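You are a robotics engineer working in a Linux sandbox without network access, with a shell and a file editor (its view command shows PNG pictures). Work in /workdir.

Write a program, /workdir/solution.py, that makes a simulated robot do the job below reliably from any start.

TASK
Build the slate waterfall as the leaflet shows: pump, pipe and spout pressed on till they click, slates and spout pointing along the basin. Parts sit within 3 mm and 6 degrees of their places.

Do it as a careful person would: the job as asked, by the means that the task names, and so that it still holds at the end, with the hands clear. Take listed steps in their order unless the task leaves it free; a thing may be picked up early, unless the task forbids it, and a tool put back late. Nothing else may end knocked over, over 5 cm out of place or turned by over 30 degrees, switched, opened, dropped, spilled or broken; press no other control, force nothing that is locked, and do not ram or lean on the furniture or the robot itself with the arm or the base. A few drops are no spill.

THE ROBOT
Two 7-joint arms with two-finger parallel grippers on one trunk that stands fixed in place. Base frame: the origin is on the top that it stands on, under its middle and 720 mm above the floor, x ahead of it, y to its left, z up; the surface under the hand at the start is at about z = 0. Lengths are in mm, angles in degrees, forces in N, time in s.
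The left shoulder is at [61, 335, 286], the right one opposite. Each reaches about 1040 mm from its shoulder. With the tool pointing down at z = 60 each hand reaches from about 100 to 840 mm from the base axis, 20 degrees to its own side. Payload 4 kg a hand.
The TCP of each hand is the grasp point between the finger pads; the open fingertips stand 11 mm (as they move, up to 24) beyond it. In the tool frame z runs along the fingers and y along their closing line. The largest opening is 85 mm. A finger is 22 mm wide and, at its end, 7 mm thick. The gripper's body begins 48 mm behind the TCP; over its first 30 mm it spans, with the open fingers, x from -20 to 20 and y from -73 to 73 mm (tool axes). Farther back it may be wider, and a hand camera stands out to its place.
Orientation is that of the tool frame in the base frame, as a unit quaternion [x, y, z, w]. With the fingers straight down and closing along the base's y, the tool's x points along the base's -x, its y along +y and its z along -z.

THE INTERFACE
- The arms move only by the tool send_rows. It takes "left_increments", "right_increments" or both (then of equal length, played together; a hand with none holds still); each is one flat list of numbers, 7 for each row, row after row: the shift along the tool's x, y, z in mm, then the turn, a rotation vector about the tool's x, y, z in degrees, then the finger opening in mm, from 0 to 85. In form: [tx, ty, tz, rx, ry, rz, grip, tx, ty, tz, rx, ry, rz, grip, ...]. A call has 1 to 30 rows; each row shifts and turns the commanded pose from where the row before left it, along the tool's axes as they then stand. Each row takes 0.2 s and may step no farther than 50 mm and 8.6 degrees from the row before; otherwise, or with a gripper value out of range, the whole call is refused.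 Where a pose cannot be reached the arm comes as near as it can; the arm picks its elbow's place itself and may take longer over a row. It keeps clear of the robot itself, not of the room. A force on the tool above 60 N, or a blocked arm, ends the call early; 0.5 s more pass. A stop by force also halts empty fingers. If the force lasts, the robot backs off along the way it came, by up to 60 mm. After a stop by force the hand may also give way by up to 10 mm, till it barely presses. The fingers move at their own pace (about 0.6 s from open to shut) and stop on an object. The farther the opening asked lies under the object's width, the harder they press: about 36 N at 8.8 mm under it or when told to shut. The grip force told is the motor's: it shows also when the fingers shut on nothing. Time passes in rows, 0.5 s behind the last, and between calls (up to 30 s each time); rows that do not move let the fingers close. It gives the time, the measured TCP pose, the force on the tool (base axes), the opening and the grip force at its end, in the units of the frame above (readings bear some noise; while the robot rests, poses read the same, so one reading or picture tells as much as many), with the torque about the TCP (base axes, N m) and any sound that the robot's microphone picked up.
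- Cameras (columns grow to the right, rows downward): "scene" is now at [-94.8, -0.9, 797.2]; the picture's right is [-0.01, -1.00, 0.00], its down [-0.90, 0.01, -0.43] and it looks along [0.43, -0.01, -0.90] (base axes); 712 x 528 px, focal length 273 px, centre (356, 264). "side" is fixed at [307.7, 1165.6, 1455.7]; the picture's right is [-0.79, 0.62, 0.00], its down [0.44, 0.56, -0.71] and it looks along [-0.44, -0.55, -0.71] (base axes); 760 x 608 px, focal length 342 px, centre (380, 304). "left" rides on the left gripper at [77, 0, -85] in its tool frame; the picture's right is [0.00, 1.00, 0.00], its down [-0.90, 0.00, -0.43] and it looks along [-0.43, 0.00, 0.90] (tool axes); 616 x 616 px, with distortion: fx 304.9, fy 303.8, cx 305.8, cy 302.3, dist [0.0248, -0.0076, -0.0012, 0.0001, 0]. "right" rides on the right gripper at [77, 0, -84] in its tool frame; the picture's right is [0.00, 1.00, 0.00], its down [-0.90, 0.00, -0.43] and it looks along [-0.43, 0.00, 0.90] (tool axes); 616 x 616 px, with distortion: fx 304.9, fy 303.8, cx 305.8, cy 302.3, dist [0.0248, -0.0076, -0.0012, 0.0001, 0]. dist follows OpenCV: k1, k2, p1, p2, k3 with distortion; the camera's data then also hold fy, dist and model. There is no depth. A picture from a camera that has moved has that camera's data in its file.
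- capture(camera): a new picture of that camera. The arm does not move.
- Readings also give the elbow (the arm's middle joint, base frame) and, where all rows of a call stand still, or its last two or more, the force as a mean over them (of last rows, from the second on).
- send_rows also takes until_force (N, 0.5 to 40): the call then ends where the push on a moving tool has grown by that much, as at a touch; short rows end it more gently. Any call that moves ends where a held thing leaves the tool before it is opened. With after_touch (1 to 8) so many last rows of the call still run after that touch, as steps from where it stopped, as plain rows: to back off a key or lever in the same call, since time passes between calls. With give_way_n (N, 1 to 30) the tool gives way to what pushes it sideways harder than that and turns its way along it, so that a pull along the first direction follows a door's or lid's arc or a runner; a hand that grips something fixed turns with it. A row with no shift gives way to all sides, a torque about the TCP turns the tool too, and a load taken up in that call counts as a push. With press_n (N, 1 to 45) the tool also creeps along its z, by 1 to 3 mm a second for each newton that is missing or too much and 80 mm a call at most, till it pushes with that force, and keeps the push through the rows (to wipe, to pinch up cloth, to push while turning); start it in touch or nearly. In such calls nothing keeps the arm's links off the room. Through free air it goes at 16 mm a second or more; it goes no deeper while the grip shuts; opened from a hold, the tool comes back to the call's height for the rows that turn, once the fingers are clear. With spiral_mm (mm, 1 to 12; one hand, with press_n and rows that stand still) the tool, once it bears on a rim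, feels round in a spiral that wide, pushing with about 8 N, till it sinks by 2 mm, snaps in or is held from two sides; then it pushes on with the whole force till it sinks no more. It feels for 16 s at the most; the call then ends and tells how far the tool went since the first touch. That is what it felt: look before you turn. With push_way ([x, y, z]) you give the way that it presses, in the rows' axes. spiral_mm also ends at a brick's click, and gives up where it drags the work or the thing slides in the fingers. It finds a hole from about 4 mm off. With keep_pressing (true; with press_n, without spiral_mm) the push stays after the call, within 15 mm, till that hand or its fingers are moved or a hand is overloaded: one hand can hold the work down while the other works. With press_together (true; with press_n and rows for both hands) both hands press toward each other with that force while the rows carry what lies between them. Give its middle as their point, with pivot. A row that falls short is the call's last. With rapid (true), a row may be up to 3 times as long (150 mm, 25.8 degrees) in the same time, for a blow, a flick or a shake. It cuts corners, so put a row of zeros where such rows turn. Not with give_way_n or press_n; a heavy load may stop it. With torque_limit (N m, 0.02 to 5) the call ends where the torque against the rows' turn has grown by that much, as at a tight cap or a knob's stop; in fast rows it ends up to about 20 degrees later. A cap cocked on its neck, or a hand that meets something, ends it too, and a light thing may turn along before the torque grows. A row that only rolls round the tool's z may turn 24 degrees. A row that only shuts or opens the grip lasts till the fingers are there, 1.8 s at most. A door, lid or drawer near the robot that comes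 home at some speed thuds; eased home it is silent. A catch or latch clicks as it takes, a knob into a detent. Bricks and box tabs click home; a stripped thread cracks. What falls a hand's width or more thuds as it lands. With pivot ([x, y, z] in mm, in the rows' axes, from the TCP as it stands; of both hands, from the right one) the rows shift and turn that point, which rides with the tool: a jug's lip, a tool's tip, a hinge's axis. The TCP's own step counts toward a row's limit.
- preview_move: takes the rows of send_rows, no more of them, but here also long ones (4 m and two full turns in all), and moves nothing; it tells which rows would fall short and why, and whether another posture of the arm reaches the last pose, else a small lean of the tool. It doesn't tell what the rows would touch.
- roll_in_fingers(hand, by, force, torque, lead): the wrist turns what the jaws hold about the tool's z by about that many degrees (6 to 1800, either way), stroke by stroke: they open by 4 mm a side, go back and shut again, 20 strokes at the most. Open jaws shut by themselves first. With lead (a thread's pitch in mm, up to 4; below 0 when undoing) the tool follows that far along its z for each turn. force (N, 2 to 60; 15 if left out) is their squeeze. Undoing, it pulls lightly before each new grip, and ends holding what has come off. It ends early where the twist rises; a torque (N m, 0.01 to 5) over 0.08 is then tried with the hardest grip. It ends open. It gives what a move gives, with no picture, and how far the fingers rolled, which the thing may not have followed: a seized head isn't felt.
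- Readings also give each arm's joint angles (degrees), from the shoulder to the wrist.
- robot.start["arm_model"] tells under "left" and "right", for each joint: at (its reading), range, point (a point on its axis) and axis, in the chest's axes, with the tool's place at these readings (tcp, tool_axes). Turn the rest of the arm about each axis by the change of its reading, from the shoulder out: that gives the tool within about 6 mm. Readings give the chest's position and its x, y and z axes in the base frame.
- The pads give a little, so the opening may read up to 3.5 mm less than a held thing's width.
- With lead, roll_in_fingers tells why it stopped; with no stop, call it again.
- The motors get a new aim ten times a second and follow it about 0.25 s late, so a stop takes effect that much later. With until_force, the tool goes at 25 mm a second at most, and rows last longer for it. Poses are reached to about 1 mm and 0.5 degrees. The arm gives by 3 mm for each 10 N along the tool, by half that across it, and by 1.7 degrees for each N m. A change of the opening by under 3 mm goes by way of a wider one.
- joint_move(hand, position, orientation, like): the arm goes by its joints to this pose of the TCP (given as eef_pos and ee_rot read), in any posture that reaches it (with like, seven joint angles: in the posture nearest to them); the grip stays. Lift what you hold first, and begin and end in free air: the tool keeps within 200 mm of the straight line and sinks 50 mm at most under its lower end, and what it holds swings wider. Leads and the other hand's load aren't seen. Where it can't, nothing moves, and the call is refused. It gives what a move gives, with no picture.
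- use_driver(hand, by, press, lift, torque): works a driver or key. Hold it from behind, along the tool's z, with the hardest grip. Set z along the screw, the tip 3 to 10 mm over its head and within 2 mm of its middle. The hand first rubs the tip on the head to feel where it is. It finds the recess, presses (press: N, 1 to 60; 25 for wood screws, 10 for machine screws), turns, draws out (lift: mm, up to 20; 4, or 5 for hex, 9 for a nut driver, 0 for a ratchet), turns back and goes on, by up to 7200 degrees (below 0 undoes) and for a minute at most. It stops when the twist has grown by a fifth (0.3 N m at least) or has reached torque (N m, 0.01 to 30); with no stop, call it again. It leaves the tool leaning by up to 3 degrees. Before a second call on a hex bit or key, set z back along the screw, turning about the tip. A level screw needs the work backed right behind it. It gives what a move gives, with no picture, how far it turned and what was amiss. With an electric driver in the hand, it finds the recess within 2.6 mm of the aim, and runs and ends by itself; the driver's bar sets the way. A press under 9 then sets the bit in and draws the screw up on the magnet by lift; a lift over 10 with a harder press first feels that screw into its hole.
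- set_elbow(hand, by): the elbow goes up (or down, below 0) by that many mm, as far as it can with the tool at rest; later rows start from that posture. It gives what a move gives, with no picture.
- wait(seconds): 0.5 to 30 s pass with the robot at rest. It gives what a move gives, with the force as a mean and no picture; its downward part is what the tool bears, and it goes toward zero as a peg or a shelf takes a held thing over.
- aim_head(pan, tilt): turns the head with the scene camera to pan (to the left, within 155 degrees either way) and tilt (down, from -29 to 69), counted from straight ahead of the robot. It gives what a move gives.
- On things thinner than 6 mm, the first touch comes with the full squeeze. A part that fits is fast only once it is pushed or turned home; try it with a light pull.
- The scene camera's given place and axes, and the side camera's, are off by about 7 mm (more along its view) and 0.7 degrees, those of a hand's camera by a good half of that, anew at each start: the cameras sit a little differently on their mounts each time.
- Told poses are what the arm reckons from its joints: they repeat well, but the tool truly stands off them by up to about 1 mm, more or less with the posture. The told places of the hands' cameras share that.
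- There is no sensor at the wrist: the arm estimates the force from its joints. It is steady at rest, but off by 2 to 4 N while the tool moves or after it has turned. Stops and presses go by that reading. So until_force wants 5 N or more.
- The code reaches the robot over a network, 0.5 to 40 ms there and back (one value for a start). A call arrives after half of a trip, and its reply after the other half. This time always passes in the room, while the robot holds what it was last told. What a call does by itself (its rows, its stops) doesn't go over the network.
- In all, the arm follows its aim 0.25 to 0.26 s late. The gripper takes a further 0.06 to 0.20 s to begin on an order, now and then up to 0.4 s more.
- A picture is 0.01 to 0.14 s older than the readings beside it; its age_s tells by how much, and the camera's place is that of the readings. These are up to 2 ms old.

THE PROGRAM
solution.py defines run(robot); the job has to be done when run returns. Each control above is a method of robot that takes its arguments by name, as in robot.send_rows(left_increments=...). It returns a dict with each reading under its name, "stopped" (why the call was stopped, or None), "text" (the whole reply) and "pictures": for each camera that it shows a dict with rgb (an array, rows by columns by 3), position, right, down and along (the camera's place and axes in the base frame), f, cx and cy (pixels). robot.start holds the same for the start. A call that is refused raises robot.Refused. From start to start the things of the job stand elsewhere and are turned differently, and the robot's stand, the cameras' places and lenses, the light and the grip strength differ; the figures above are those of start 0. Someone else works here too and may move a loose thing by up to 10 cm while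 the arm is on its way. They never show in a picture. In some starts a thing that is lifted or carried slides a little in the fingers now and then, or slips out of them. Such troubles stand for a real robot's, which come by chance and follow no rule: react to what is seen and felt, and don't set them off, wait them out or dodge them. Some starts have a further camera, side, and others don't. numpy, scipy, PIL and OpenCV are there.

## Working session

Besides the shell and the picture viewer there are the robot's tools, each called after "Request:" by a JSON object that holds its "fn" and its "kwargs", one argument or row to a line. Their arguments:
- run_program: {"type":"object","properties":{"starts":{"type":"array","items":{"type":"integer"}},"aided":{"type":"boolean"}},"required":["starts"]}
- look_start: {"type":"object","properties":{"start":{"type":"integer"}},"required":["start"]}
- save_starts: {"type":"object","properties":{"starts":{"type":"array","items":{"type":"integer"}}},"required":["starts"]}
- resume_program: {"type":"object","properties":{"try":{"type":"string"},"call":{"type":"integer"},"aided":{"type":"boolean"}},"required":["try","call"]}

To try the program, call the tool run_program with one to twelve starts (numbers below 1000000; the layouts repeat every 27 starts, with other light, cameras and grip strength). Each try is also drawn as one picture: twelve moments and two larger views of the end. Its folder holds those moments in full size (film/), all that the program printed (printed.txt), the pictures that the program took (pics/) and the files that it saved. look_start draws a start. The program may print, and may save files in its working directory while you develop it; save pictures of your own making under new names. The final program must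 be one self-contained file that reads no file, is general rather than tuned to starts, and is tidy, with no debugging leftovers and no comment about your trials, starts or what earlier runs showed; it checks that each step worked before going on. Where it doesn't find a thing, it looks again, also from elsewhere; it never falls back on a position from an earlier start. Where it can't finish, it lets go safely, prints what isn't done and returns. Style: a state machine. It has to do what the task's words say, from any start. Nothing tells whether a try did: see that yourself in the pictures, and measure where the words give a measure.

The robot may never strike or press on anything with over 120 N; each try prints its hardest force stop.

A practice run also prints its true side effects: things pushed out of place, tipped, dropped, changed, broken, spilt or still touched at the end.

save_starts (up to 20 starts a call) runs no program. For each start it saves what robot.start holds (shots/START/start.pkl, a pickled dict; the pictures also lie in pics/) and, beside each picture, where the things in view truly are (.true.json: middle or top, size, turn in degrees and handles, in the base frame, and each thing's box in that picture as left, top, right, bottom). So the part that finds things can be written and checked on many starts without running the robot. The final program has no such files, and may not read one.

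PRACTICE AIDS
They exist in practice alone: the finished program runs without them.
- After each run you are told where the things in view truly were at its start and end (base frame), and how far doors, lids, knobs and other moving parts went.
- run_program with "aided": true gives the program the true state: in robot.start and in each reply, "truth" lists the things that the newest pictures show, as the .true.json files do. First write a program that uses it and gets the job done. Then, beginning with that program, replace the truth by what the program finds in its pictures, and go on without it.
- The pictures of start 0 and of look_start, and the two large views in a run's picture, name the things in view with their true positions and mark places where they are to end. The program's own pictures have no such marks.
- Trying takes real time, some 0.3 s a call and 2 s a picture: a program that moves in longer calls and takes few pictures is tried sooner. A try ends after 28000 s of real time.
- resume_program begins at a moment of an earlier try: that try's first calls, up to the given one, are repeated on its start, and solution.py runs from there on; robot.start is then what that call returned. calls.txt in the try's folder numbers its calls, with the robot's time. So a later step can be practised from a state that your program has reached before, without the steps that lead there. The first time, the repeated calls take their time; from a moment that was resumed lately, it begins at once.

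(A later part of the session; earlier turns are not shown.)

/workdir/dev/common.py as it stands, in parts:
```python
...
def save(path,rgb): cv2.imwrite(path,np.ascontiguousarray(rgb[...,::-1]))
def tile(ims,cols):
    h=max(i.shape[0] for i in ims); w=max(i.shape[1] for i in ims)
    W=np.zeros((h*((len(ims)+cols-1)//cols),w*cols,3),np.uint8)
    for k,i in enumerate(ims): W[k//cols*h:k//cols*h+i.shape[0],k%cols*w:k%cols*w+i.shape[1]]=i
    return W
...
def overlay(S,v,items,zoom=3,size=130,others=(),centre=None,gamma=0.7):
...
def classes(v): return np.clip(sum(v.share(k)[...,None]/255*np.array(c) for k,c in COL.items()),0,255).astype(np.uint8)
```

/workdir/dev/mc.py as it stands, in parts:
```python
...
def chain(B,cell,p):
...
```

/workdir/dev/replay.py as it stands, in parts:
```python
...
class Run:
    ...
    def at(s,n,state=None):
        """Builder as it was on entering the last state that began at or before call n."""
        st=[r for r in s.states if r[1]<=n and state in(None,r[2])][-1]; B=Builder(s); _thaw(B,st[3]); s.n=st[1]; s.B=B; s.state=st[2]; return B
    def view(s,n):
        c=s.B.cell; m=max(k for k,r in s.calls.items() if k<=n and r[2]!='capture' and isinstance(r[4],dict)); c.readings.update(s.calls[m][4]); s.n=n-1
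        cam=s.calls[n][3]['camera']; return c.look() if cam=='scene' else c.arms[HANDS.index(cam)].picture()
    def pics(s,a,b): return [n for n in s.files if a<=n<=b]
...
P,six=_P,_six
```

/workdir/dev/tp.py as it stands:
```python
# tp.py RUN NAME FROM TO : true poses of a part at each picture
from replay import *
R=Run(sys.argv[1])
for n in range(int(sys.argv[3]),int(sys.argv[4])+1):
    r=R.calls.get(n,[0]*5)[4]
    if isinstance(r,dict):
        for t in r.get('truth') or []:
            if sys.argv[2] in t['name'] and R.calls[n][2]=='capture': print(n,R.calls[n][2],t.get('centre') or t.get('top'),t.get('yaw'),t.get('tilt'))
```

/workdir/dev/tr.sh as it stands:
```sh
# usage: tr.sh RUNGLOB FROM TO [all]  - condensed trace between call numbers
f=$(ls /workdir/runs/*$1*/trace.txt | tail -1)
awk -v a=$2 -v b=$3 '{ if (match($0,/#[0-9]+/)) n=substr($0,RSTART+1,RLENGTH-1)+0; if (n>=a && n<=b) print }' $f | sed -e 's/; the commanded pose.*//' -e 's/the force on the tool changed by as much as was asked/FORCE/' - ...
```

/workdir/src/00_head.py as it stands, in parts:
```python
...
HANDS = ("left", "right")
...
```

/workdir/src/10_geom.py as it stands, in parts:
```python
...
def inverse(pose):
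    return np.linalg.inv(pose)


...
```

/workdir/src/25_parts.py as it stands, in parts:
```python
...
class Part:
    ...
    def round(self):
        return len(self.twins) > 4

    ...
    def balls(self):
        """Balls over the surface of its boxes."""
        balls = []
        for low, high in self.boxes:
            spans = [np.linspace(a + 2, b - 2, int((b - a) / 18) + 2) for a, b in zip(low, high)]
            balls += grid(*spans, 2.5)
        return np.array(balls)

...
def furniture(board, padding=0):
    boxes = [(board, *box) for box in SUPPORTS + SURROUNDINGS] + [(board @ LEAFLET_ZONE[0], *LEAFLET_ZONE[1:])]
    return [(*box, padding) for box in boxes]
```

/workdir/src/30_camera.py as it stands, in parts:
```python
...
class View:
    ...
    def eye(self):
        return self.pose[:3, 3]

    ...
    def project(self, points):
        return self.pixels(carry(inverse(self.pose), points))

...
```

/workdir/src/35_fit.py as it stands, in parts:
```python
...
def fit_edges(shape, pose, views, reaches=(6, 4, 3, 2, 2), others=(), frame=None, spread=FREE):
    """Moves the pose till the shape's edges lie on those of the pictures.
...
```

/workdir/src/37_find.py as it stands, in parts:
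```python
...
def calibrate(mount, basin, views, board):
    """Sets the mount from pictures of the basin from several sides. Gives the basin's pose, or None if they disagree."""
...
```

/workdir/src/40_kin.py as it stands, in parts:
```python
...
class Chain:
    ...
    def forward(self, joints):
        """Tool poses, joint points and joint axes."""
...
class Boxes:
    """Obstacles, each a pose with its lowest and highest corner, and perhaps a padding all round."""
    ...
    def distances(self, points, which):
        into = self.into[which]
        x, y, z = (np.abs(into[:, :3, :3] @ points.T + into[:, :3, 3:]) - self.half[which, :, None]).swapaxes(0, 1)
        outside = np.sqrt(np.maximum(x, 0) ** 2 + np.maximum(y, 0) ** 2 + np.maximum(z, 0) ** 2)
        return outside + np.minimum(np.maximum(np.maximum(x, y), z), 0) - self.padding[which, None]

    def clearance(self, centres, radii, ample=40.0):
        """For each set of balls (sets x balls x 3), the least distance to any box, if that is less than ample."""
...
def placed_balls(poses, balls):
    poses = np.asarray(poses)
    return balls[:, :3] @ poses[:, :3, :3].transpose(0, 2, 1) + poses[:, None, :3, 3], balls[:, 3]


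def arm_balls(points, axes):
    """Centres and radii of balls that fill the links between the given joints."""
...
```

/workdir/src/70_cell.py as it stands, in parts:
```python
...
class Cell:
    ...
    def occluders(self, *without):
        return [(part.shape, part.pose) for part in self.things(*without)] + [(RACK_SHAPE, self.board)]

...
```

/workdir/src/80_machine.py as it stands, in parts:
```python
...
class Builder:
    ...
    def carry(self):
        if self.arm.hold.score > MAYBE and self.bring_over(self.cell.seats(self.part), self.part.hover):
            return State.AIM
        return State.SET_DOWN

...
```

View /workdir/runs/016_start103/film.png

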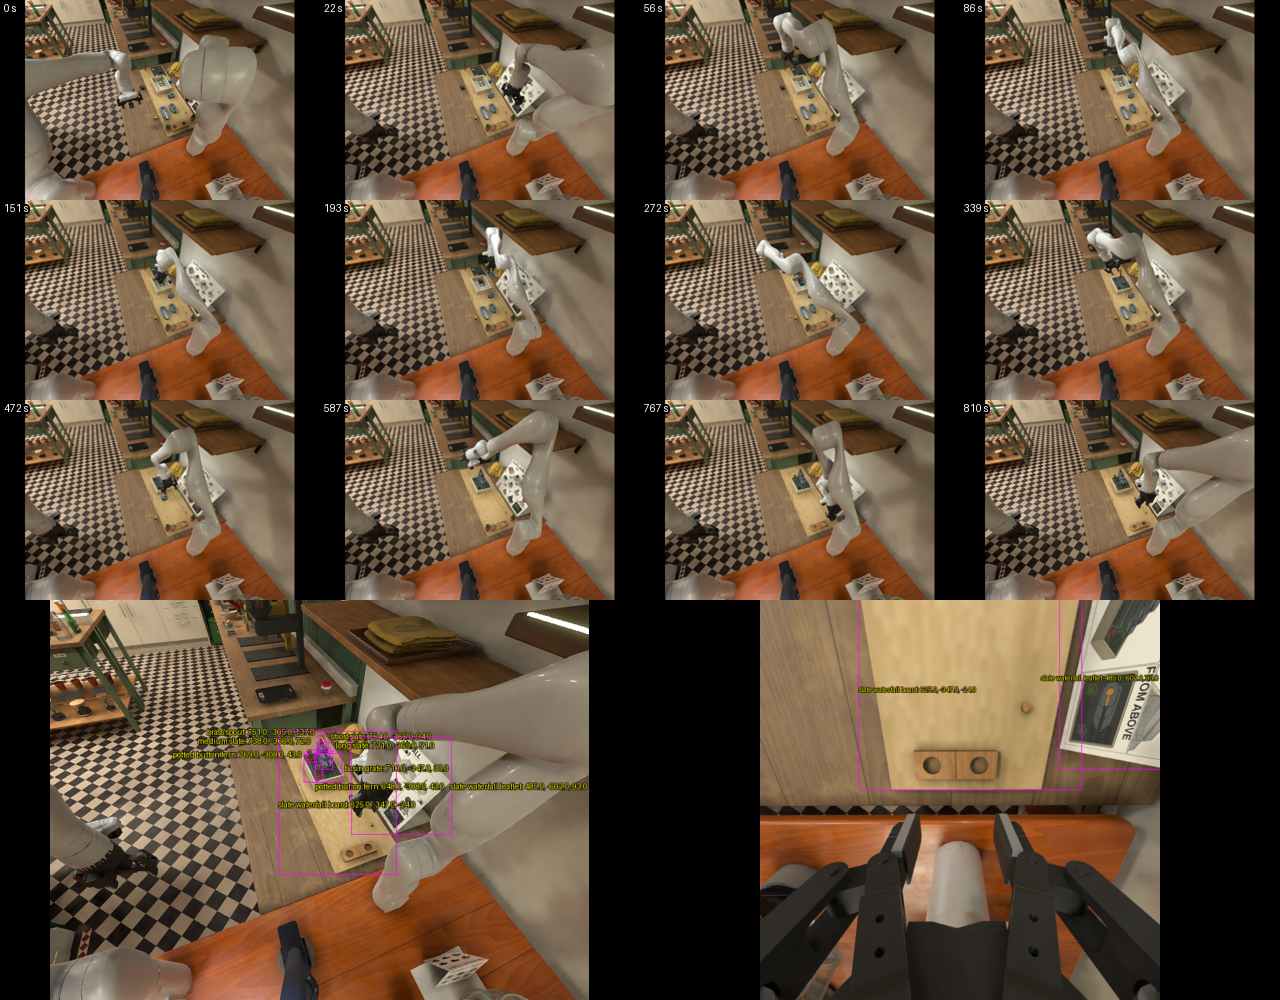

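```bash
cd /workdir/dev; cat slides.sh; bash slides.sh 016 | cut -c1-150; bash slides.sh 015_start65; python3 tp.py 016_start103 spout 290 312; cat > c9.py <<'E'
from replay import *
R=Run('016_start103'); B=R.at(60); c=B.cell; a=c.arms[1]; print(P(c.board))
F=Boxes(furniture(c.board))
for n in [0,2,5,9,13,17,21,298,304,307,309,310,311,314,319,338]:
    r=R.start if n==0 else R.calls[n][4]; j=np.array(r['right_joint angles']); T,pts,ax=a.chain.forward(j)
    print(n,j.round(),r['right_elbow'],pts[0,5].round(),'room',F.clearance(*arm_balls(pts,ax)).round(),'tool z',T[0,:3,2])
E
python3 c9.py; cat ../src/40_kin.py
```

```text
for f in ../runs/$1*/trace.txt; do awk -v f=$f '/^[A-Z]/{st=$1" "$2" "$3" "$4} /pic [0-9]/{pic=$1} /^ *held/{l=$0; gsub(/[\[\],]/,""); m=0; for(i=4;i<=9;i++) if ($i>m||-$i>m) m=($i>0?$i:-$i); if (m>1.6||$2<0.4) print substr(f,9,12),st,pic,l}' $f | sed 's/  */ /g'; done
016_start100 AIM grate #229 t=539 #230 held 0.71 moved [-1.6, -0.0, 3.7, 0.1, 0.1, 0.0]
016_start101 AIM pipe #161 t=379 #162 held 0.53 moved [0.2, 0.0, 1.9, 0.0, -0.0, -0.0]
016_start101 AIM spout #378 t=794 #379 held 0.70 moved [-0.8, -0.0, 4.1, -0.0, -0.0, 0.1]
016_start101 AIM first fern #409 #410 held 0.87 moved [0.4, -0.0, 2.8, -0.0, 0.0, 0.0]
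016_start101 AIM second fern #465 #466 held 0.88 moved [-0.7, 0.0, 2.7, -0.0, 1.2, -0.0]
016_start102 PICK pipe #187 t=467 #195 held 0.87 moved [3.8, 0.1, 22.4, -0.1, -0.1, 0.1]
016_start102 AIM long slate #282 #283 held 0.84 moved [-0.3, 0.1, 5.5, 0.0, 0.5, 1.2]
016_start102 AIM long slate #282 #287 held 0.88 moved [-0.0, -0.0, 2.9, -0.0, 0.5, 0.0]
016_start102 AIM spout #408 t=870 #409 held 0.78 moved [0.2, -0.3, 0.3, -0.9, 0.4, 4.7]
016_start103 AIM pipe #123 t=245 #128 held 0.35 moved [0.0, 0.0, 0.0, -0.0, -0.0, -0.0]
016_start103 LOWER pipe #128 t=250 #131 held 0.26 moved [-0.0, 0.0, -0.0, 0.0, 0.0, 0.0]
016_start103 LOWER pipe #128 t=250 #134 held 0.29 moved [-0.0, 0.0, -0.0, 0.0, 0.0, 0.0]
016_start103 LOWER grate #162 t=310 #164 held 0.85 moved [-2.3, 0.0, 2.8, -0.0, -0.0, -0.0]
016_start103 AIM spout #298 t=557 #299 held 0.49 moved [-3.4, -0.3, -1.2, -0.5, 16.8, -0.8]
016_start103 AIM spout #298 t=557 #303 held 0.38 moved [0.0, 0.0, 0.0, 0.0, -0.0, 0.0]
016_start103 LOWER spout #303 t=562 #305 held 0.38 moved [0.0, 0.0, 0.0, 0.0, -0.0, 0.0]
016_start103 LOWER spout #303 t=562 #308 held 0.52 moved [-4.7, 0.1, 3.0, 0.2, 17.3, 0.2]
016_start103 LOWER spout #303 t=562 #316 held 0.34 moved [0.0, 0.0, 0.0, 0.0, -0.0, -0.0]
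016_start103 LOWER spout #303 t=562 #321 held 0.47 moved [2.4, 0.1, 2.3, 0.0, -0.0, 0.0]
016_start103 LOWER spout #303 t=562 #329 held 0.38 moved [-0.0, 0.0, -0.0, 0.0, 0.0, 0.0]
016_start103 RECOVER spout #335 t=617 #336 held 0.34 moved [0.0, 0.0, 0.0, 0.0, -0.0, 0.0]
016_start107 PICK pipe #152 t=374 #160 held 0.77 moved [4.2, -0.2, 29.7, 0.1, -0.1, -0.1]
016_start107 LOWER grate #217 t=478 #232 held 0.81 moved [-1.4, -0.3, 3.7, 0.2, -0.2, -0.1]
016_start107 AIM long slate #256 #257 held 0.81 moved [-0.4, 0.0, 2.8, 0.0, 0.8, 0.8]
016_start107 LOWER medium slate #296 #303 held 0.75 moved [-0.7, 0.1, 6.8, -0.0, -0.1, 1.0]
016_start55/ AIM pump #67 t=186 #68 held 0.85 moved [0.5, 0.0, 4.8, -0.0, -0.0, -0.0]
016_start93/ AIM pump #43 t=120 #44 held 0.90 moved [-0.6, 0.0, 6.2, -0.0, 0.0, 0.0]
016_start93/ AIM medium slate #213 #214 held 0.83 moved [0.0, -0.1, 6.6, -0.0, 0.1, 0.8]
016_start93/ PICK second fern #366 #374 held 0.81 moved [2.3, -0.2, 6.8, 0.0, 0.2, -0.1]
015_start65/ AIM pump #83 t=235 #84 held 0.89 moved [-0.2, -0.1, 4.1, 0.0, -0.0, -0.1]
015_start65/ AIM medium slate #286 #287 held 0.77 moved [-0.5, 0.0, 11.5, -0.0, -0.0, 1.2]
291 capture [384.0, -163.0, -26.0] 67.0 0
296 capture [384.0, -163.0, 19.0] 67.0 0
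299 capture [752.0, -367.0, 166.0] -175.0 1
301 capture [751.0, -323.0, 166.0] -171.0 2
303 capture [751.0, -383.0, 166.0] -171.0 2
305 capture [753.0, -367.0, 161.0] -172.0 19
308 capture [758.0, -368.0, 150.0] -167.0 3
312 capture [742.0, -155.0, 191.0] -150.0 6
[626.5, -348.0, -31.8] yaw 179.9 tilt 0.0
0 [ -82.  -21.  -45.  121.  -15.   75. -137.] [31.9, -177.9, 677.2] [ 256. -381.  593.] room [-19.] tool z [ 0. -0. -1.]
2 [ -82.  -21.  -45.  121.  -15.   75. -137.] [31.9, -177.9, 677.2] [ 256. -381.  593.] room [-19.] tool z [ 0. -0. -1.]
5 [-39. -14. -21. 126.  -7.  65. -64.] [-21.9, -271.0, 694.0] [ 251. -367.  571.] room [-11.] tool z [ 0.04  0.01 -1.  ]
9 [-34. -13. -18. 126.  -6.  64. -54.] [-25.1, -279.0, 695.2] [ 250. -366.  570.] room [-9.] tool z [ 0.05  0.01 -1.  ]
13 [-33. -13. -17. 126.  -6.  63. -49.] [-25.0, -282.0, 695.0] [ 250. -363.  568.] room [-8.] tool z [ 0.06  0.01 -1.  ]
17 [-31. -13. -17. 127.  -6.  62. -44.] [-24.0, -286.2, 696.0] [ 251. -361.  564.] room [-7.] tool z [ 0.05  0.01 -1.  ]
21 [ -3.  -6.  -2. 130.  -0.  56.   2.] [12.0, -333.0, 704.0] [ 273. -332.  530.] room [20.] tool z [ 0.  0. -1.]
298 [  13.   48.   35.   66.  -35.   55. -156.] [371.0, -266.2, 562.0] [ 655. -365.  471.] room [25.] tool z [ 0.34 -0.   -0.94]
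304 [  11.   40.   24.   89.  -47.   22. -139.] [328.0, -283.0, 607.0] [ 573. -360.  425.] room [40.] tool z [ 0.6  -0.02 -0.8 ]
307 [   9.   41.   20.   90.  -50.   18. -135.] [337.0, -294.0, 601.0] [ 572. -361.  404.] room [38.] tool z [ 0.61 -0.02 -0.79]
309 [   9.   41.   21.   90.  -50.   18. -136.] [334.1, -291.0, 602.9] [ 572. -361.  410.] room [40.] tool z [ 0.61 -0.02 -0.79]
310 [   8.   37.    4.   96.  -56.    6. -123.] [313.0, -298.1, 620.9] [ 541. -279.  406.] room [34.] tool z [ 0.68  0.11 -0.72]
311 [  12.   36.   -2.   96.  -60.    3. -120.] [306.1, -283.9, 625.0] [ 528. -218.  415.] room [40.] tool z [ 0.69  0.23 -0.69]
314 [   1.   36.  -13.   95.  -57.    2. -116.] [303.2, -330.9, 629.1] [ 532. -249.  430.] room [1.] tool z [ 0.71  0.27 -0.65]
319 [ -14.   28.  -16.  100.  -66.   -6. -108.] [251.9, -385.2, 655.8] [ 502. -355.  468.] room [-31.] tool z [ 0.82 -0.02 -0.58]
338 [-21.  32. -26. 110. -42.  29. -44.] [264.1, -416.2, 644.0] [ 465. -349.  412.] room [-47.] tool z [ 0.27  0.53 -0.8 ]
# ---------------------------------------------------------------- kinematics and clearance

class Chain:
    """The kinematics of one arm; every method works on many postures at once."""

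    def __init__(self, model, chest):
        self.at = np.array(model["at"], float)
        self.low, self.high = np.array(model["range"], float).T + [[3.0], [-3.0]]
        self.points = carry(chest, model["point"])
        self.axes = unit(np.array(model["axis"]) @ chest[:3, :3].T)
        self.cross = np.array([np.cross(np.eye(3), axis) for axis in self.axes])
        self.tool = shift(*carry(chest, model["tcp"]))
        axes = chest[:3, :3] @ np.array(model["tool_axes"]).T
        self.tool[:3, :3] = Rotation.from_matrix(axes).as_matrix()
        self.shoulder = self.points[1]

    def forward(self, joints):
        """Tool poses, joint points and joint axes."""
        angles = np.radians(np.atleast_2d(joints) - self.at)
        count = len(angles)
        rotation, offset = np.tile(np.eye(3), (count, 1, 1)), np.zeros((count, 3))
        points, axes = np.empty((count, 7, 3)), np.empty((count, 7, 3))
        for i, cross in enumerate(self.cross):
            points[:, i] = rotation @ self.points[i] + offset
            axes[:, i] = rotation @ self.axes[i]
            angle = angles[:, i, None, None]
            rotation = rotation @ (np.eye(3) + np.sin(angle) * cross + (1 - np.cos(angle)) * (cross @ cross))
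            offset = points[:, i] - rotation @ self.points[i]
        tools = np.tile(np.eye(4), (count, 1, 1))
        tools[:, :3, :3], tools[:, :3, 3] = rotation, offset
        return tools @ self.tool, points, axes

    def places(self, joints):
        return self.forward(joints)[0][:, :3, 3]

    def solve(self, targets, seeds, elbow_turn=None, rounds=30):
        """Joint angles for the target poses, and which of them were reached."""
        targets, joints = np.asarray(targets), np.array(seeds, float)
        lever = 300.0
        for round_ in range(rounds + 1):
            tools, points, axes = self.forward(joints)
            miss = Rotation.from_matrix(targets[:, :3, :3] @ tools[:, :3, :3].transpose(0, 2, 1)).as_rotvec()
            error = np.c_[(targets[:, :3, 3] - tools[:, :3, 3]) / lever, miss]
            size = length(error)
            if round_ == rounds or (elbow_turn is None and size.max() < 1e-4):
                return joints, size < 2e-3
            columns = np.concatenate([np.cross(axes, tools[:, None, :3, 3] - points) / lever, axes], axis=2)
            pull = np.zeros_like(joints)
            if elbow_turn is not None:
                pull[:, 2] = np.radians(np.clip(elbow_turn - joints[:, 2], -15, 15)) * (round_ < rounds - 5)
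            error = error * np.minimum(1, 0.6 / np.maximum(size, 1e-9))[:, None]
            error -= np.einsum("njk,nj->nk", columns, pull)
            damping = (1e-4 + 0.03 * np.minimum(size, 1))[:, None, None] * np.eye(6)
            step = columns @ np.linalg.solve(columns.transpose(0, 2, 1) @ columns + damping, error[..., None])
            joints = np.clip(joints + np.degrees(step[..., 0] + pull), self.low, self.high)

    def postures(self, targets, elbow_turn=0.0, bend=60.0):
        """Elbow-up postures for the target poses, and which of them were reached."""
        targets = np.asarray(targets)
        seeds = np.tile([0.0, 25.0, elbow_turn, 100.0, 0.0, bend, 0.0], (len(targets), 1))
        wrist = targets[:, :3, 3] - targets[:, :3, 2] * length(self.points[5] - self.tool[:3, 3]) - self.shoulder
        seeds[:, 0] = np.degrees(np.arctan2(wrist[:, 1], wrist[:, 0])) * np.sign(self.axes[0, 2])
        tools, _, axes = self.forward(seeds)
        rest = Rotation.from_matrix(targets[:, :3, :3] @ tools[:, :3, :3].transpose(0, 2, 1)).as_quat()
        seeds[:, 6] = wrap(2 * np.degrees(np.arctan2(np.sum(rest[:, :3] * axes[:, 6], axis=1), rest[:, 3])))
        return self.solve(targets, np.clip(seeds, self.low, self.high), elbow_turn)


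class Boxes:
    """Obstacles, each a pose with its lowest and highest corner, and perhaps a padding all round."""

    def __init__(self, boxes):
        self.into = np.float32([inverse(pose @ shift(*(np.add(low, high) / 2))) for pose, low, high, *_ in boxes])
        self.half = np.float32([np.subtract(high, low) / 2 for _, low, high, *_ in boxes])
        self.padding = np.float32([sum(box[3:]) for box in boxes])

    def distances(self, points, which):
        into = self.into[which]
        x, y, z = (np.abs(into[:, :3, :3] @ points.T + into[:, :3, 3:]) - self.half[which, :, None]).swapaxes(0, 1)
        outside = np.sqrt(np.maximum(x, 0) ** 2 + np.maximum(y, 0) ** 2 + np.maximum(z, 0) ** 2)
        return outside + np.minimum(np.maximum(np.maximum(x, y), z), 0) - self.padding[which, None]

    def clearance(self, centres, radii, ample=40.0):
        """For each set of balls (sets x balls x 3), the least distance to any box, if that is less than ample."""
        sets = centres.reshape(-1, *centres.shape[-2:]).astype(np.float32)
        middles = (sets.min(axis=1) + sets.max(axis=1)) / 2
        bounds = (length(sets - middles[:, None]) + radii).max(axis=1)
        near = self.distances(middles, slice(None)) < bounds + ample
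        least = np.full(len(sets), float(ample))
        for box in np.flatnonzero(near.any(axis=1)):
            distances = self.distances(sets[near[box]].reshape(-1, 3), [box]).reshape(-1, sets.shape[1])
            least[near[box]] = np.minimum(least[near[box]], (distances - radii).min(axis=1))
        return least.reshape(centres.shape[:-2])


def top_of(boxes, points):
    """The height of the highest of the upright boxes under or over each point."""
    top = np.full(points.shape[:-1], -1000.0)
    for pose, low, high in boxes:
        local = carry(inverse(pose), points)[..., :2]
        within = np.all((local >= low[:2]) & (local <= high[:2]), axis=-1)
        top[within] = np.maximum(top[within], pose[2, 3] + high[2])
    return top


def fingertip(opening):
    """How far the fingertips stand beyond the grasp point."""
    return float(np.sqrt(57.15 ** 2 - (opening / 2 - 5.3) ** 2) - 32.4)


@cache
def hand_balls(opening):
    """Balls (x, y, z, radius) that fill the gripper and its camera, in the tool frame."""
    tip, inner = fingertip(opening), opening / 2
    finger = (grid((-9, -4.5, 0, 4.5, 9), (inner + 1.5, inner + 6), (tip - 1.5,), 1.5)
              + grid((-7.3, 0, 7.3), (inner + 3.7,), tip - np.arange(6, 36, 7), 3.7)
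              + grid((-3.5, 3.5), (inner + 9,), tip - np.arange(12, 40, 8), 4.5))
    for y, z in np.linspace((inner + 12, tip - 47), (16, -80), 4):
        finger += grid((-11, 0, 11), (y,), (z,), 8.5)
    for y, z in np.linspace((inner + 24, tip - 52), (56 + opening / 10, -63 - 0.29 * opening), 4):
        finger += grid((-6, 6), (y,), (z,), 8.5)
    finger = np.array(finger + grid((0,), (40,), (-82,), 14))
    body = (grid((-8, 8), (-10, 10), (-59, -76), 12) + grid((-22, 22), (-18, 18), (-97,), 15)
            + grid((0,), (0,), (-118, -140), 40) + grid((-45,), (-8, 8), (-96, -112), 16)
            + grid((53,), (0,), (-110,), 17) + grid((81,), (-8, 8), (-99,), 19) + grid((58,), (-26, 0, 26), (-155,), 27))
    return np.vstack([finger, finger * [1, -1, 1, 1], body])


def hand_solids(opening):
    """The corners of the convex pieces of the gripper that its own camera sees, in the tool frame."""
    tip, inner = fingertip(opening), opening / 2
    knuckle = block(-19, 19, inner + 3, inner + 33, tip - 58, tip - 42)
    finger = [block(-11, 11, inner, inner + 8, tip - 38, tip), block(-8, 8, inner + 2, inner + 14, tip - 45, tip - 6),
              np.vstack([knuckle, block(-14, 14, inner + 2, inner + 20, tip - 45, tip - 37), block(-20, 20, 6, 75, -85, -75)])]
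    return finger + [piece * [1, -1, 1] for piece in finger] + [np.vstack([oblong(-15, 15, -22, 22, -48), oblong(-32, 32, -35, 35, -84)])]


def placed_balls(poses, balls):
    poses = np.asarray(poses)
    return balls[:, :3] @ poses[:, :3, :3].transpose(0, 2, 1) + poses[:, None, :3, 3], balls[:, 3]


def arm_balls(points, axes):
    """Centres and radii of balls that fill the links between the given joints."""
    centres, radii = [], []
    for a, b, shares, radius in ((1, 3, np.linspace(0.2, 0.88, 6), 54), (3, 5, np.linspace(0.17, 0.85, 5), 52),
                                 (5, 6, np.linspace(0.25, 1, 4), 42)):
        centres += [points[:, a] + share * (points[:, b] - points[:, a]) for share in shares]
        radii += [radius] * len(shares)
    for joint, offset, radius in ((3, 30, 56), (5, 20, 45)):
        centres += [points[:, joint] + side * offset * axes[:, joint] for side in (-1, 1)]
        radii += [radius] * 2
    return np.stack(centres, axis=1), np.array(radii, float)


def beam(start, end, radius):
    """The obstacle made of all that is within the radius of the line from start to end."""
    return shift(*start) @ swing(Z_AXIS, end - start + 1e-6), (0, 0, 0), (0, 0, length(end - start)), radius
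```

```bash
cd /workdir/dev; grep -c blocked ../runs/*/trace.txt | grep -v ':0'; grep -h -A3 -E "^(CARRY) spout" ../runs/01[56]*/trace.txt | grep -o " w2[0-9.]*" | sort | uniq -c | tr '\n' ' '; cat > c10.py <<'E'
from replay import *
R=Run('016_start103'); ims=[]; cl=[]
for n,at in ((128,123),(131,123),(299,296),(303,296)):
    B=R.at(at); a=B.arm; v=R.view(n); tool=v.told@inverse(a.camera); sh=B.part.shape; o=B.cell.occluders(); p=tool@a.hold.pose
    px=v.project(carry(p,sh.corners)).clip(0,616); size=np.ptp(px,axis=0).max()+90; ce=(px.min(0)+px.max(0))/2
    ims.append(overlay(S,v,[(sh,p)],zoom=400/size,size=size,centre=ce,others=o,gamma=1)); print(fit_edges(sh,p,[v],(),o).score)
    v.rgb=classes(v); cl.append(overlay(S,v,[(sh,p)],zoom=400/size,size=size,centre=ce,others=o,gamma=1))
save('/tmp/a.png',tile(ims+cl,4)); print(np.exp(a.mount.white))
E
python3 c10.py
```

```text
../runs/008_start25/trace.txt:1
../runs/016_start100/trace.txt:1
../runs/016_start103/trace.txt:18
      8  w22.0      19  w22.1       2  w22.2       6  w22.3      11  w22.4       2  w22.5       2  w22.6 0.3482140825636546
0.25626092519623767
0.3330826788237712
0.33559695869820344
[177.11 149.2  101.34]
```

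View /tmp/a.png

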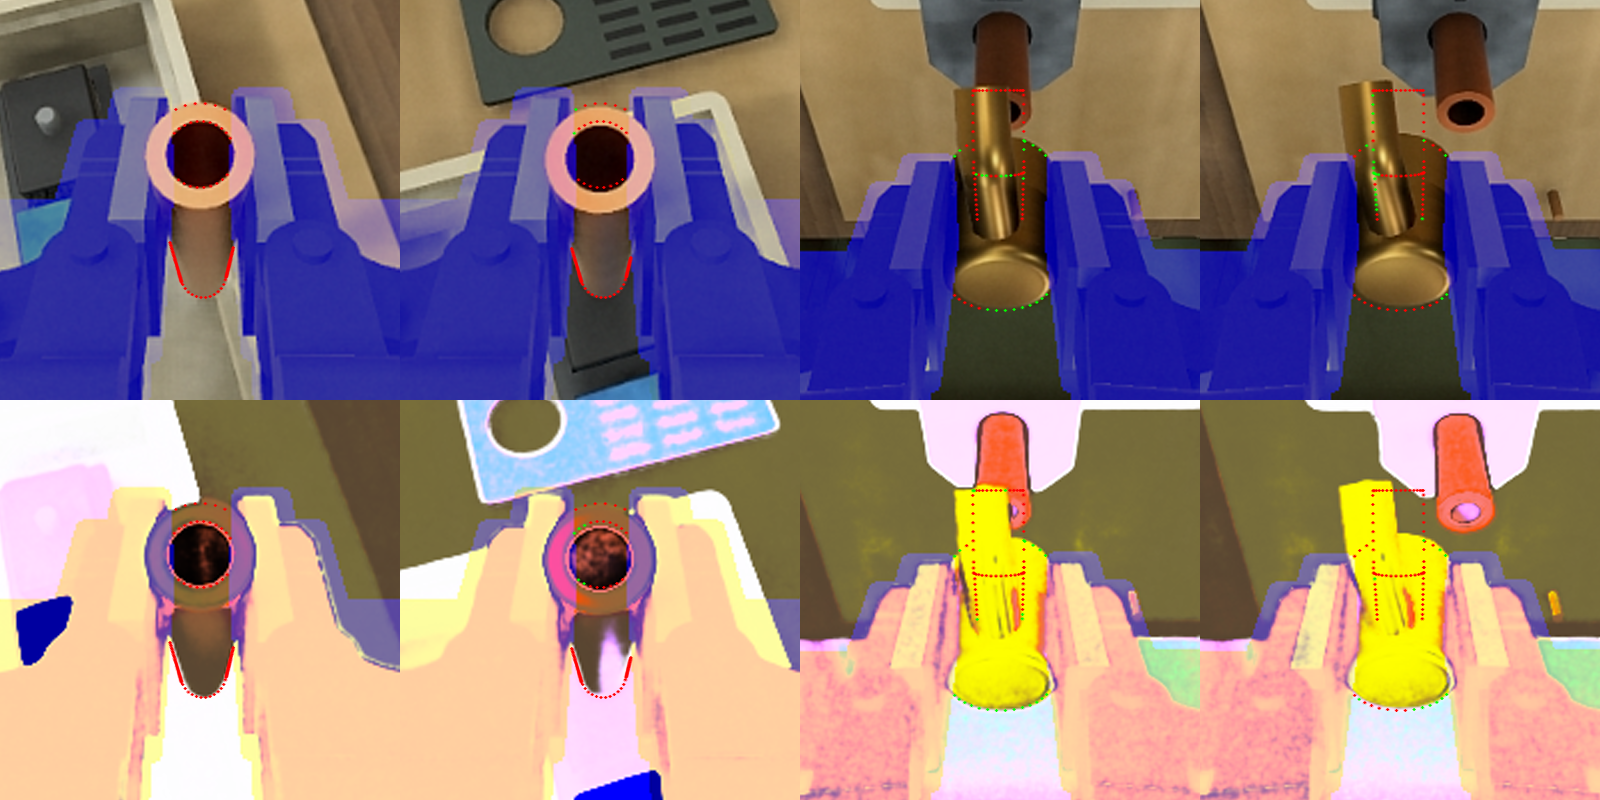

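```bash
cd /workdir/dev; bash tr.sh 016_start100 106 121 all | cut -c1-200; bash tr.sh 016_start102 468 492 all | cut -c1-160;  python3 tp.py 016_start102 fern 476 490 | awk 'NR%2==0'; grep -E "in place (grate|first|second)|goal-seat" ../runs/016_start102/trace.txt | tail -10
```

```text
#106 joint r  -> [397.0,-492.3,214.9] F[3.4,1.3,0.2] w52.4  
#107 joint r  -> [454.0,-239.7,62.7] F[1.2,-0.6,-1.8] w52.4  
#108 pic 33 right
#109 s r  -> [454.0,-240.0,62.9] F[1.4,-0.9,-2.0] w52.4  
#110 s r UF12 -> [437.6,-209.2,42.2] F[0.0,1.7,1.9] w52.4  
#111 s r  -> [437.7,-209.3,42.3] F[0.6,2.3,2.6] w34.0  
#112 s r  -> [437.7,-209.3,87.4] F[0.3,2.2,0.1] w34.0  
#113 pic 34 right
  held 0.72 moved [0.2,-0.2,0.4,0.0,0.0,-0.3]
CARRY pump #113 t=321
#114 joint r  -> [479.9,-284.1,138.6] F[-0.4,1.9,0.0] w34.0  
#115 joint r  -> [270.1,-432.5,230.2] F[1.5,-0.1,4.2] w34.0  
#116 joint r  -> [388.7,-293.9,202.0] F[1.4,-0.2,2.7] w34.0 stopped: the arm was blocked
!! CARRY: the right arm was stopped on its way
RECOVER pump #116 t=336
#117 pic 35 right
  held 0.81 moved [-0.0,-0.0,0.0,0.0,0.0,-0.0]
CARRY pump #117 t=336
#118 joint r  -> [354.9,-50.0,160.7] F[2.5,0.0,4.6] w34.0  
#119 joint r  -> [365.4,155.5,119.9] F[0.3,0.8,3.7] w34.0  
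AIM pump #119 t=342
#120 pic 36 right
  held 0.79 moved [-0.0,-0.0,0.0,-0.0,0.0,0.0]
#121 s r  -> [380.9,154.9,120.2] F[-1.3,0.6,3.3] w34.0  
#468 pic 144 right
  held 0.85 moved [-0.4,-0.0,-0.2,-0.0,-0.0,-0.0]
CARRY second fern #468 t=963
#469 joint r  -> [247.4,-264.9,127.2] F[0.6,1.0,-0.3] w38.5  
#470 joint r  -> [300.6,45.0,133.2] F[-0.8,1.0,-0.6] w38.5  
AIM second fern #470 t=970
#471 pic 145 right
  held 0.56 moved [-0.0,0.0,-0.0,0.0,0.0,0.0]
#472 s r  -> [275.1,59.5,133.5] F[-1.1,0.5,-1.7] w38.5  
#473 pic 146 right
  held 0.55 moved [-0.0,0.0,-0.0,0.0,0.0,0.0]
#474 s r  -> [301.4,-0.8,133.4] F[-1.4,1.8,-2.0] w38.5  
#475 pic 147 right
  held 0.51 moved [0.0,0.0,0.0,-0.0,-0.0,0.0]
  basin True [347.3,109.3,9.3] yaw -90.3 tilt 0.0
  goal-seat [-0.1,-0.6,-0.4,-0.0,-0.0,-0.0]
LOWER second fern #475 t=973
#476 s r  -> [301.2,45.3,133.6] F[-0.2,0.9,-0.7] w38.5  
#477 pic 148 right
  held 0.55 moved [0.0,0.0,0.0,0.0,-0.0,0.0]
#478 s r  -> [301.4,44.2,116.2] F[0.6,0.9,-0.6] w38.5  
#479 s r UF12 -> [301.2,44.2,91.5] F[-2.2,-0.7,1.3] w38.5 stopped in row 11: FORCE
#480 pic 149 right
  held 0.47 moved [0.0,0.0,0.0,-0.0,-0.0,0.0]
  left 5.2
#481 s r  -> [302.0,44.6,96.9] F[-1.8,-0.7,0.0] w38.5  
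#482 s r  -> [300.9,44.8,95.6] F[-2.1,-0.1,-0.5] w38.5  
#483 s r UF12 -> [301.7,44.3,89.6] F[0.3,0.1,1.3] w38.5 stopped in row 4: FORCE
#484 pic 150 right
  held 0.42 moved [0.0,-0.0,0.0,0.0,-0.0,0.0]
  left 3.3
#485 s r  -> [300.4,44.3,94.6] F[1.2,0.3,-0.4] w38.5  
#486 s r  -> [301.5,45.0,93.5] F[0.5,-1.2,-0.8] w38.5  
#487 s r UF12 -> [301.6,44.6,90.0] F[0.6,-0.5,1.5] w38.5 stopped in row 4: FORCE
#488 pic 151 right
  held 0.42 moved [0.0,0.0,0.0,0.0,-0.0,0.0]
  left 3.7
#489 s r  -> [301.3,45.6,95.0] F[1.5,-2.2,0.2] w38.5  
#490 s r  -> [301.1,45.0,94.1] F[1.8,-0.3,0.2] w38.5  
#491 s r UF12 -> [302.0,44.2,89.7] F[-1.3,-1.6,0.5] w38.5 stopped in row 4: FORCE
#492 pic 152 right
  held 0.42 moved [0.0,-0.0,0.0,0.0,-0.0,0.0]
  left 3.4
477 capture [306.0, 48.0, 126.0] 176.0 6
480 capture [306.0, 47.0, 85.0] 176.0 3
484 capture [307.0, 48.0, 83.0] 176.0 0
488 capture [306.0, 169.0, 83.0] 26.0 0
488 capture [317.0, 25.0, -249.0] -90.0 0
      goal-seat [0.3, 0.0, -0.1, -0.0, -0.0, -0.0]
      goal-seat [0.2, -0.6, 0.0, -0.0, 0.0, -0.0]
      in place first fern True [-0.3, -0.7, 0.7, 0.1, -0.1, -0.0]
      goal-seat [-0.1, -0.6, -0.4, -0.0, -0.0, -0.0]
      goal-seat [-1.0, -0.3, -0.3, 0.0, -0.0, 0.0]
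      goal-seat [-1.2, -0.9, -0.1, -0.0, 0.0, 0.0]
      in place second fern True [-1.1, -0.6, 0.0, 0.2, -0.4, -0.0]
      in place grate True [-1.0, -0.8, 0.5, -0.2, -0.3, -0.1]
      in place first fern True [-0.9, -0.6, 0.5, 0.2, -0.3, -0.0]
      in place second fern True [-1.0, -0.5, 0.4, 0.2, -0.3, -0.0]
```

```bash
cd /workdir/dev; cat > c1.py <<'E'
from replay import *
import sol
name,hand=sys.argv[1:3]
R=Run(name); st=[r for r in R.states if r[2]=='SURVEY'][0]; nxt=[r for r in R.states if r[1]>st[1]][0]
B=R.at(nxt[1]); c=B.cell
arm=c.arms[HANDS.index(hand)]; print(six(arm.mount.error))
ns=[n for n in R.pics(st[1]+1,nxt[1]) if R.calls[n][3]['camera']==arm.name]; vs=[R.view(n) for n in ns]; print(ns)
old=sol.align_mount
def am(m,s,vs,ps):
    r=old(m,s,vs,ps); print(len(vs),round(float(r[1]),2),P(r[0]),six(m.error)); return r
sol.align_mount=am
calibrate(arm.mount,c.basin,vs[:6],c.board)
for v in vs:
    f=fit_edges(c.basin.shape,c.basin.pose,[v],(4,3,2,2),spread=(30,30,30,1,1,30)); print(round(f.score,2),P(f.pose),v.eye.round())
B=R.at(200); print(six(B.cell.arms[1].mount.error))
E
python3 c1.py 016_start106 right
```

```text
[0.6, 2.2, 1.2, 0.1, -0.2, 0.7]
[29, 31, 33, 36, 38, 41, 43, 45, 48]
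6 0.96 [348.0, 109.0, 10.6] yaw -90.7 tilt 0.0 [0.7, 2.3, 1.3, 0.1, -0.2, 0.6]
6 0.97 [348.0, 109.0, 10.6] yaw -90.9 tilt 0.0 [0.5, 2.6, 1.4, 0.1, -0.3, 0.8]
6 0.97 [348.0, 109.0, 10.6] yaw -90.9 tilt 0.0 [0.4, 2.7, 1.4, 0.2, -0.3, 0.8]
0.89 [348.8, 109.0, 11.1] yaw -90.9 tilt 0.2 [ 371. -111.  310.]
0.92 [348.1, 109.4, 10.8] yaw -91.0 tilt 0.3 [245.  30. 363.]
0.91 [347.8, 109.2, 10.3] yaw -90.8 tilt 0.5 [186. -61. 295.]
0.92 [347.3, 108.5, 10.4] yaw -90.9 tilt 0.2 [278. 204. 364.]
0.91 [347.1, 109.6, 10.5] yaw -90.9 tilt 0.1 [365.  84. 387.]
0.89 [348.8, 108.9, 11.1] yaw -90.9 tilt 0.3 [ 373. -111.  309.]
0.91 [347.8, 109.2, 10.5] yaw -91.0 tilt 0.1 [210. 118. 357.]
0.91 [347.9, 109.2, 10.3] yaw -90.8 tilt 0.5 [186. -61. 295.]
0.92 [347.1, 108.5, 10.1] yaw -90.9 tilt 0.2 [278. 204. 363.]
[0.2, 2.1, 1.4, 0.1, 0.1, 0.1]
```

```bash
cd /workdir/dev; cat > c9.py <<'E'
from replay import *
R=Run('016_start100'); B=R.at(114); c=B.cell; a=c.arms[1]; print(P(c.board))
F=furniture(c.board)
print(np.round(R.calls[116][3]['like'])); print(R.calls[116][4]['text'][:300])
for n in [115,116,118]:
    r=R.calls[n][4]; j=np.array(r['right_joint angles']); T,pts,ax=a.chain.forward(j)
    rooms=[float(Boxes([f]).clearance(*arm_balls(pts,ax),200)[0]) for f in F]; hr=[float(Boxes([f]).clearance(*placed_balls(T,a.balls()),200)[0]) for f in F]
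    k=int(np.argmin(rooms)); ce,ra=arm_balls(pts,ax)
    print(n,j.round(),r['right_elbow'],pts[0,5].round(),'room',k,round(min(rooms)),'hand',np.argmin(hr),round(min(hr)),'tool z',T[0,:3,2]); print((Boxes([F[k]]).distances(ce[0].astype(np.float32),[0])[0]-ra).round(), ax[0,5])
E
python3 c9.py; bash tr.sh 016_start93 366 392 all | cut -c1-170; python3 tp.py 016_start93 spout 330 415 | awk '{print $1,$3,$4,$5,$6,$7}' | uniq -f1; python3 tp.py 016_start93 fern 378 381
```

```text
[347.2, 24.6, 9.8] yaw -90.0 tilt 0.0
[ 47.  36.  -0. 104. -50.  26. -95.]
time: 336.3
left_eef_pos: [-58.4, 596.0, 309.9]
left_ee_rot: [0.536, 0.844, -0.001, 0.0]
left_force: [1.3, -0.3, 1.2]
left_wrist_torque: [0.32, 0.04, -0.08]
left_width: 43.3
left_finger_force: 0.0
left_joint angles: [-103.0, -1.7, 10.8, 107.8, 0.5, 74.0, -1.5]
left_elbow: [57.0, 318.0, 705.9]
right_
115 [-28.  -4.  -1. 126.  -0.  58.  30.] [28.1, -319.0, 704.9] [ 270. -433.  540.] room 8 113 hand 3 143 tool z [-0. -0. -1.]
[363. 343. 330. 325. 328. 332. 296. 255. 216. 178. 145. 144. 164. 189. 219. 348. 321. 146. 113.] [ 0.45  0.89 -0.  ]
116 [  1.  16.  -1. 109.  -4.  63. -23.] [179.1, -333.2, 689.0] [ 435. -314.  507.] room 8 -11 hand 4 127 tool z [-0.15  0.07 -0.99]
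[337. 296. 261. 233. 214. 198. 142.  99.  56.  12. -11.  62. 103. 145. 186. 182. 184.  19.  17.] [0.   1.   0.07]
118 [ 27.  20.  -3. 118. -29.  39. -61.] [189.2, -270.9, 682.0] [ 369. -156.  451.] room 8 61 hand 0 106 tool z [-0.05  0.34 -0.94]
[334. 293. 257. 227. 206. 189. 145. 115.  84.  63.  61. 124. 162. 201. 240. 157. 187.  89.  78.] [-0.13  0.93  0.34]
#366 pic 126 right
  sighting second fern 0.70 [294.8,-444.2,-29.7] yaw 52.8 tilt 0.0
PLAN second fern #366 t=668
  plan second fern right aside 0 cost 4.8 w 39 open 57.0 tool [-6.5,0.0,50.8] yaw 180.0 tilt 160.0
PICK second fern #366 t=668
#367 s r  -> [333.9,-400.5,126.8] F[-0.9,-2.7,-0.4] w57.7  
#368 joint r  -> [323.8,-431.8,89.7] F[1.0,-1.8,0.0] w57.7  
#369 pic 127 right
#370 s r  -> [323.9,-431.8,89.7] F[1.4,-2.1,-0.7] w57.7  
#371 s r UF12 -> [300.4,-441.8,18.4] F[1.0,-1.3,-0.8] w57.7  
#372 s r  -> [300.4,-442.0,18.6] F[0.0,-0.9,0.1] w38.5  
#373 s r  -> [300.4,-441.7,63.1] F[-0.8,0.7,1.1] w38.5  
#374 pic 128 right
  held 0.81 moved [2.3,-0.2,6.8,0.0,0.2,-0.1]
CARRY second fern #374 t=683
#375 joint r  -> [510.1,-348.4,113.6] F[-0.8,-2.0,-0.4] w33.5  
#376 joint r  -> [651.5,-299.0,100.9] F[-0.9,-1.2,3.2] w30.4  
#377 s r  -> [649.9,-299.6,99.8] F[0.2,0.6,-0.2] w47.3  
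!! CARRY: the second fern slipped out of the fingers
RECOVER second fern #377 t=690
VERIFY second fern #377 t=690
  basin False [710.3,-345.7,-31.3] yaw 179.9 tilt 0.0
FIND_BASIN second fern #377 t=690
#378 s r UF12 -> [650.1,-299.4,179.4] F[-0.5,-3.2,0.4] w47.3  
#379 joint r  -> [709.0,-296.6,252.6] F[-1.0,-1.6,-2.1] w47.3  
#380 pic 129 right
#381 joint r  -> [708.8,-296.6,252.4] F[-1.7,-1.9,-1.7] w47.3  
#382 pic 130 right
  basin False [710.3,-345.7,-31.3] yaw 179.9 tilt 0.0
!! FIND_BASIN: the basin was not where it had been
RECOVER second fern #382 t=705
VERIFY second fern #382 t=705
#383 joint r  -> [647.4,-313.3,182.1] F[-1.6,-0.2,-1.9] w47.3  
#384 pic 131 right
#385 joint r  -> [544.9,-304.5,136.9] F[-1.6,0.5,-1.3] w47.3  
#386 pic 132 right
  basin True [709.9,-346.1,-31.3] yaw 180.0 tilt 0.0
  in place second fern False [-1.5,-0.3,26.1,0.4,-0.1,-0.0]
!! the second fern is not on its seat
CHOOSE second fern #386 t=716
LOCATE second fern #386 t=716
#387 joint r  -> [550.4,-304.3,147.8] F[0.6,-1.1,-1.8] w47.3  
#388 pic 133 right
#389 joint r  -> [588.2,-262.6,170.0] F[-0.3,-2.5,0.1] w47.3  
#390 pic 134 right
  sighting second fern 0.67 [620.3,-352.1,34.8] yaw 108.4 tilt 77.9
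PLAN second fern #390 t=722
!! PLAN: the second fern can't be taken where it lies
RECOVER second fern #390 t=722
CHOOSE second fern #390 t=722
LOCATE second fern #390 t=722
#391 joint r  -> [597.5,-287.4,147.8] F[-0.5,0.2,0.5] w47.3  
#392 pic 135 right
333 [751.0, -367.0, 137.0] -171.0 0
380 capture [769.0, -308.0, 43.0] 120.0 0
380 capture [660.0, -331.0, 46.0] -69.0 75
```

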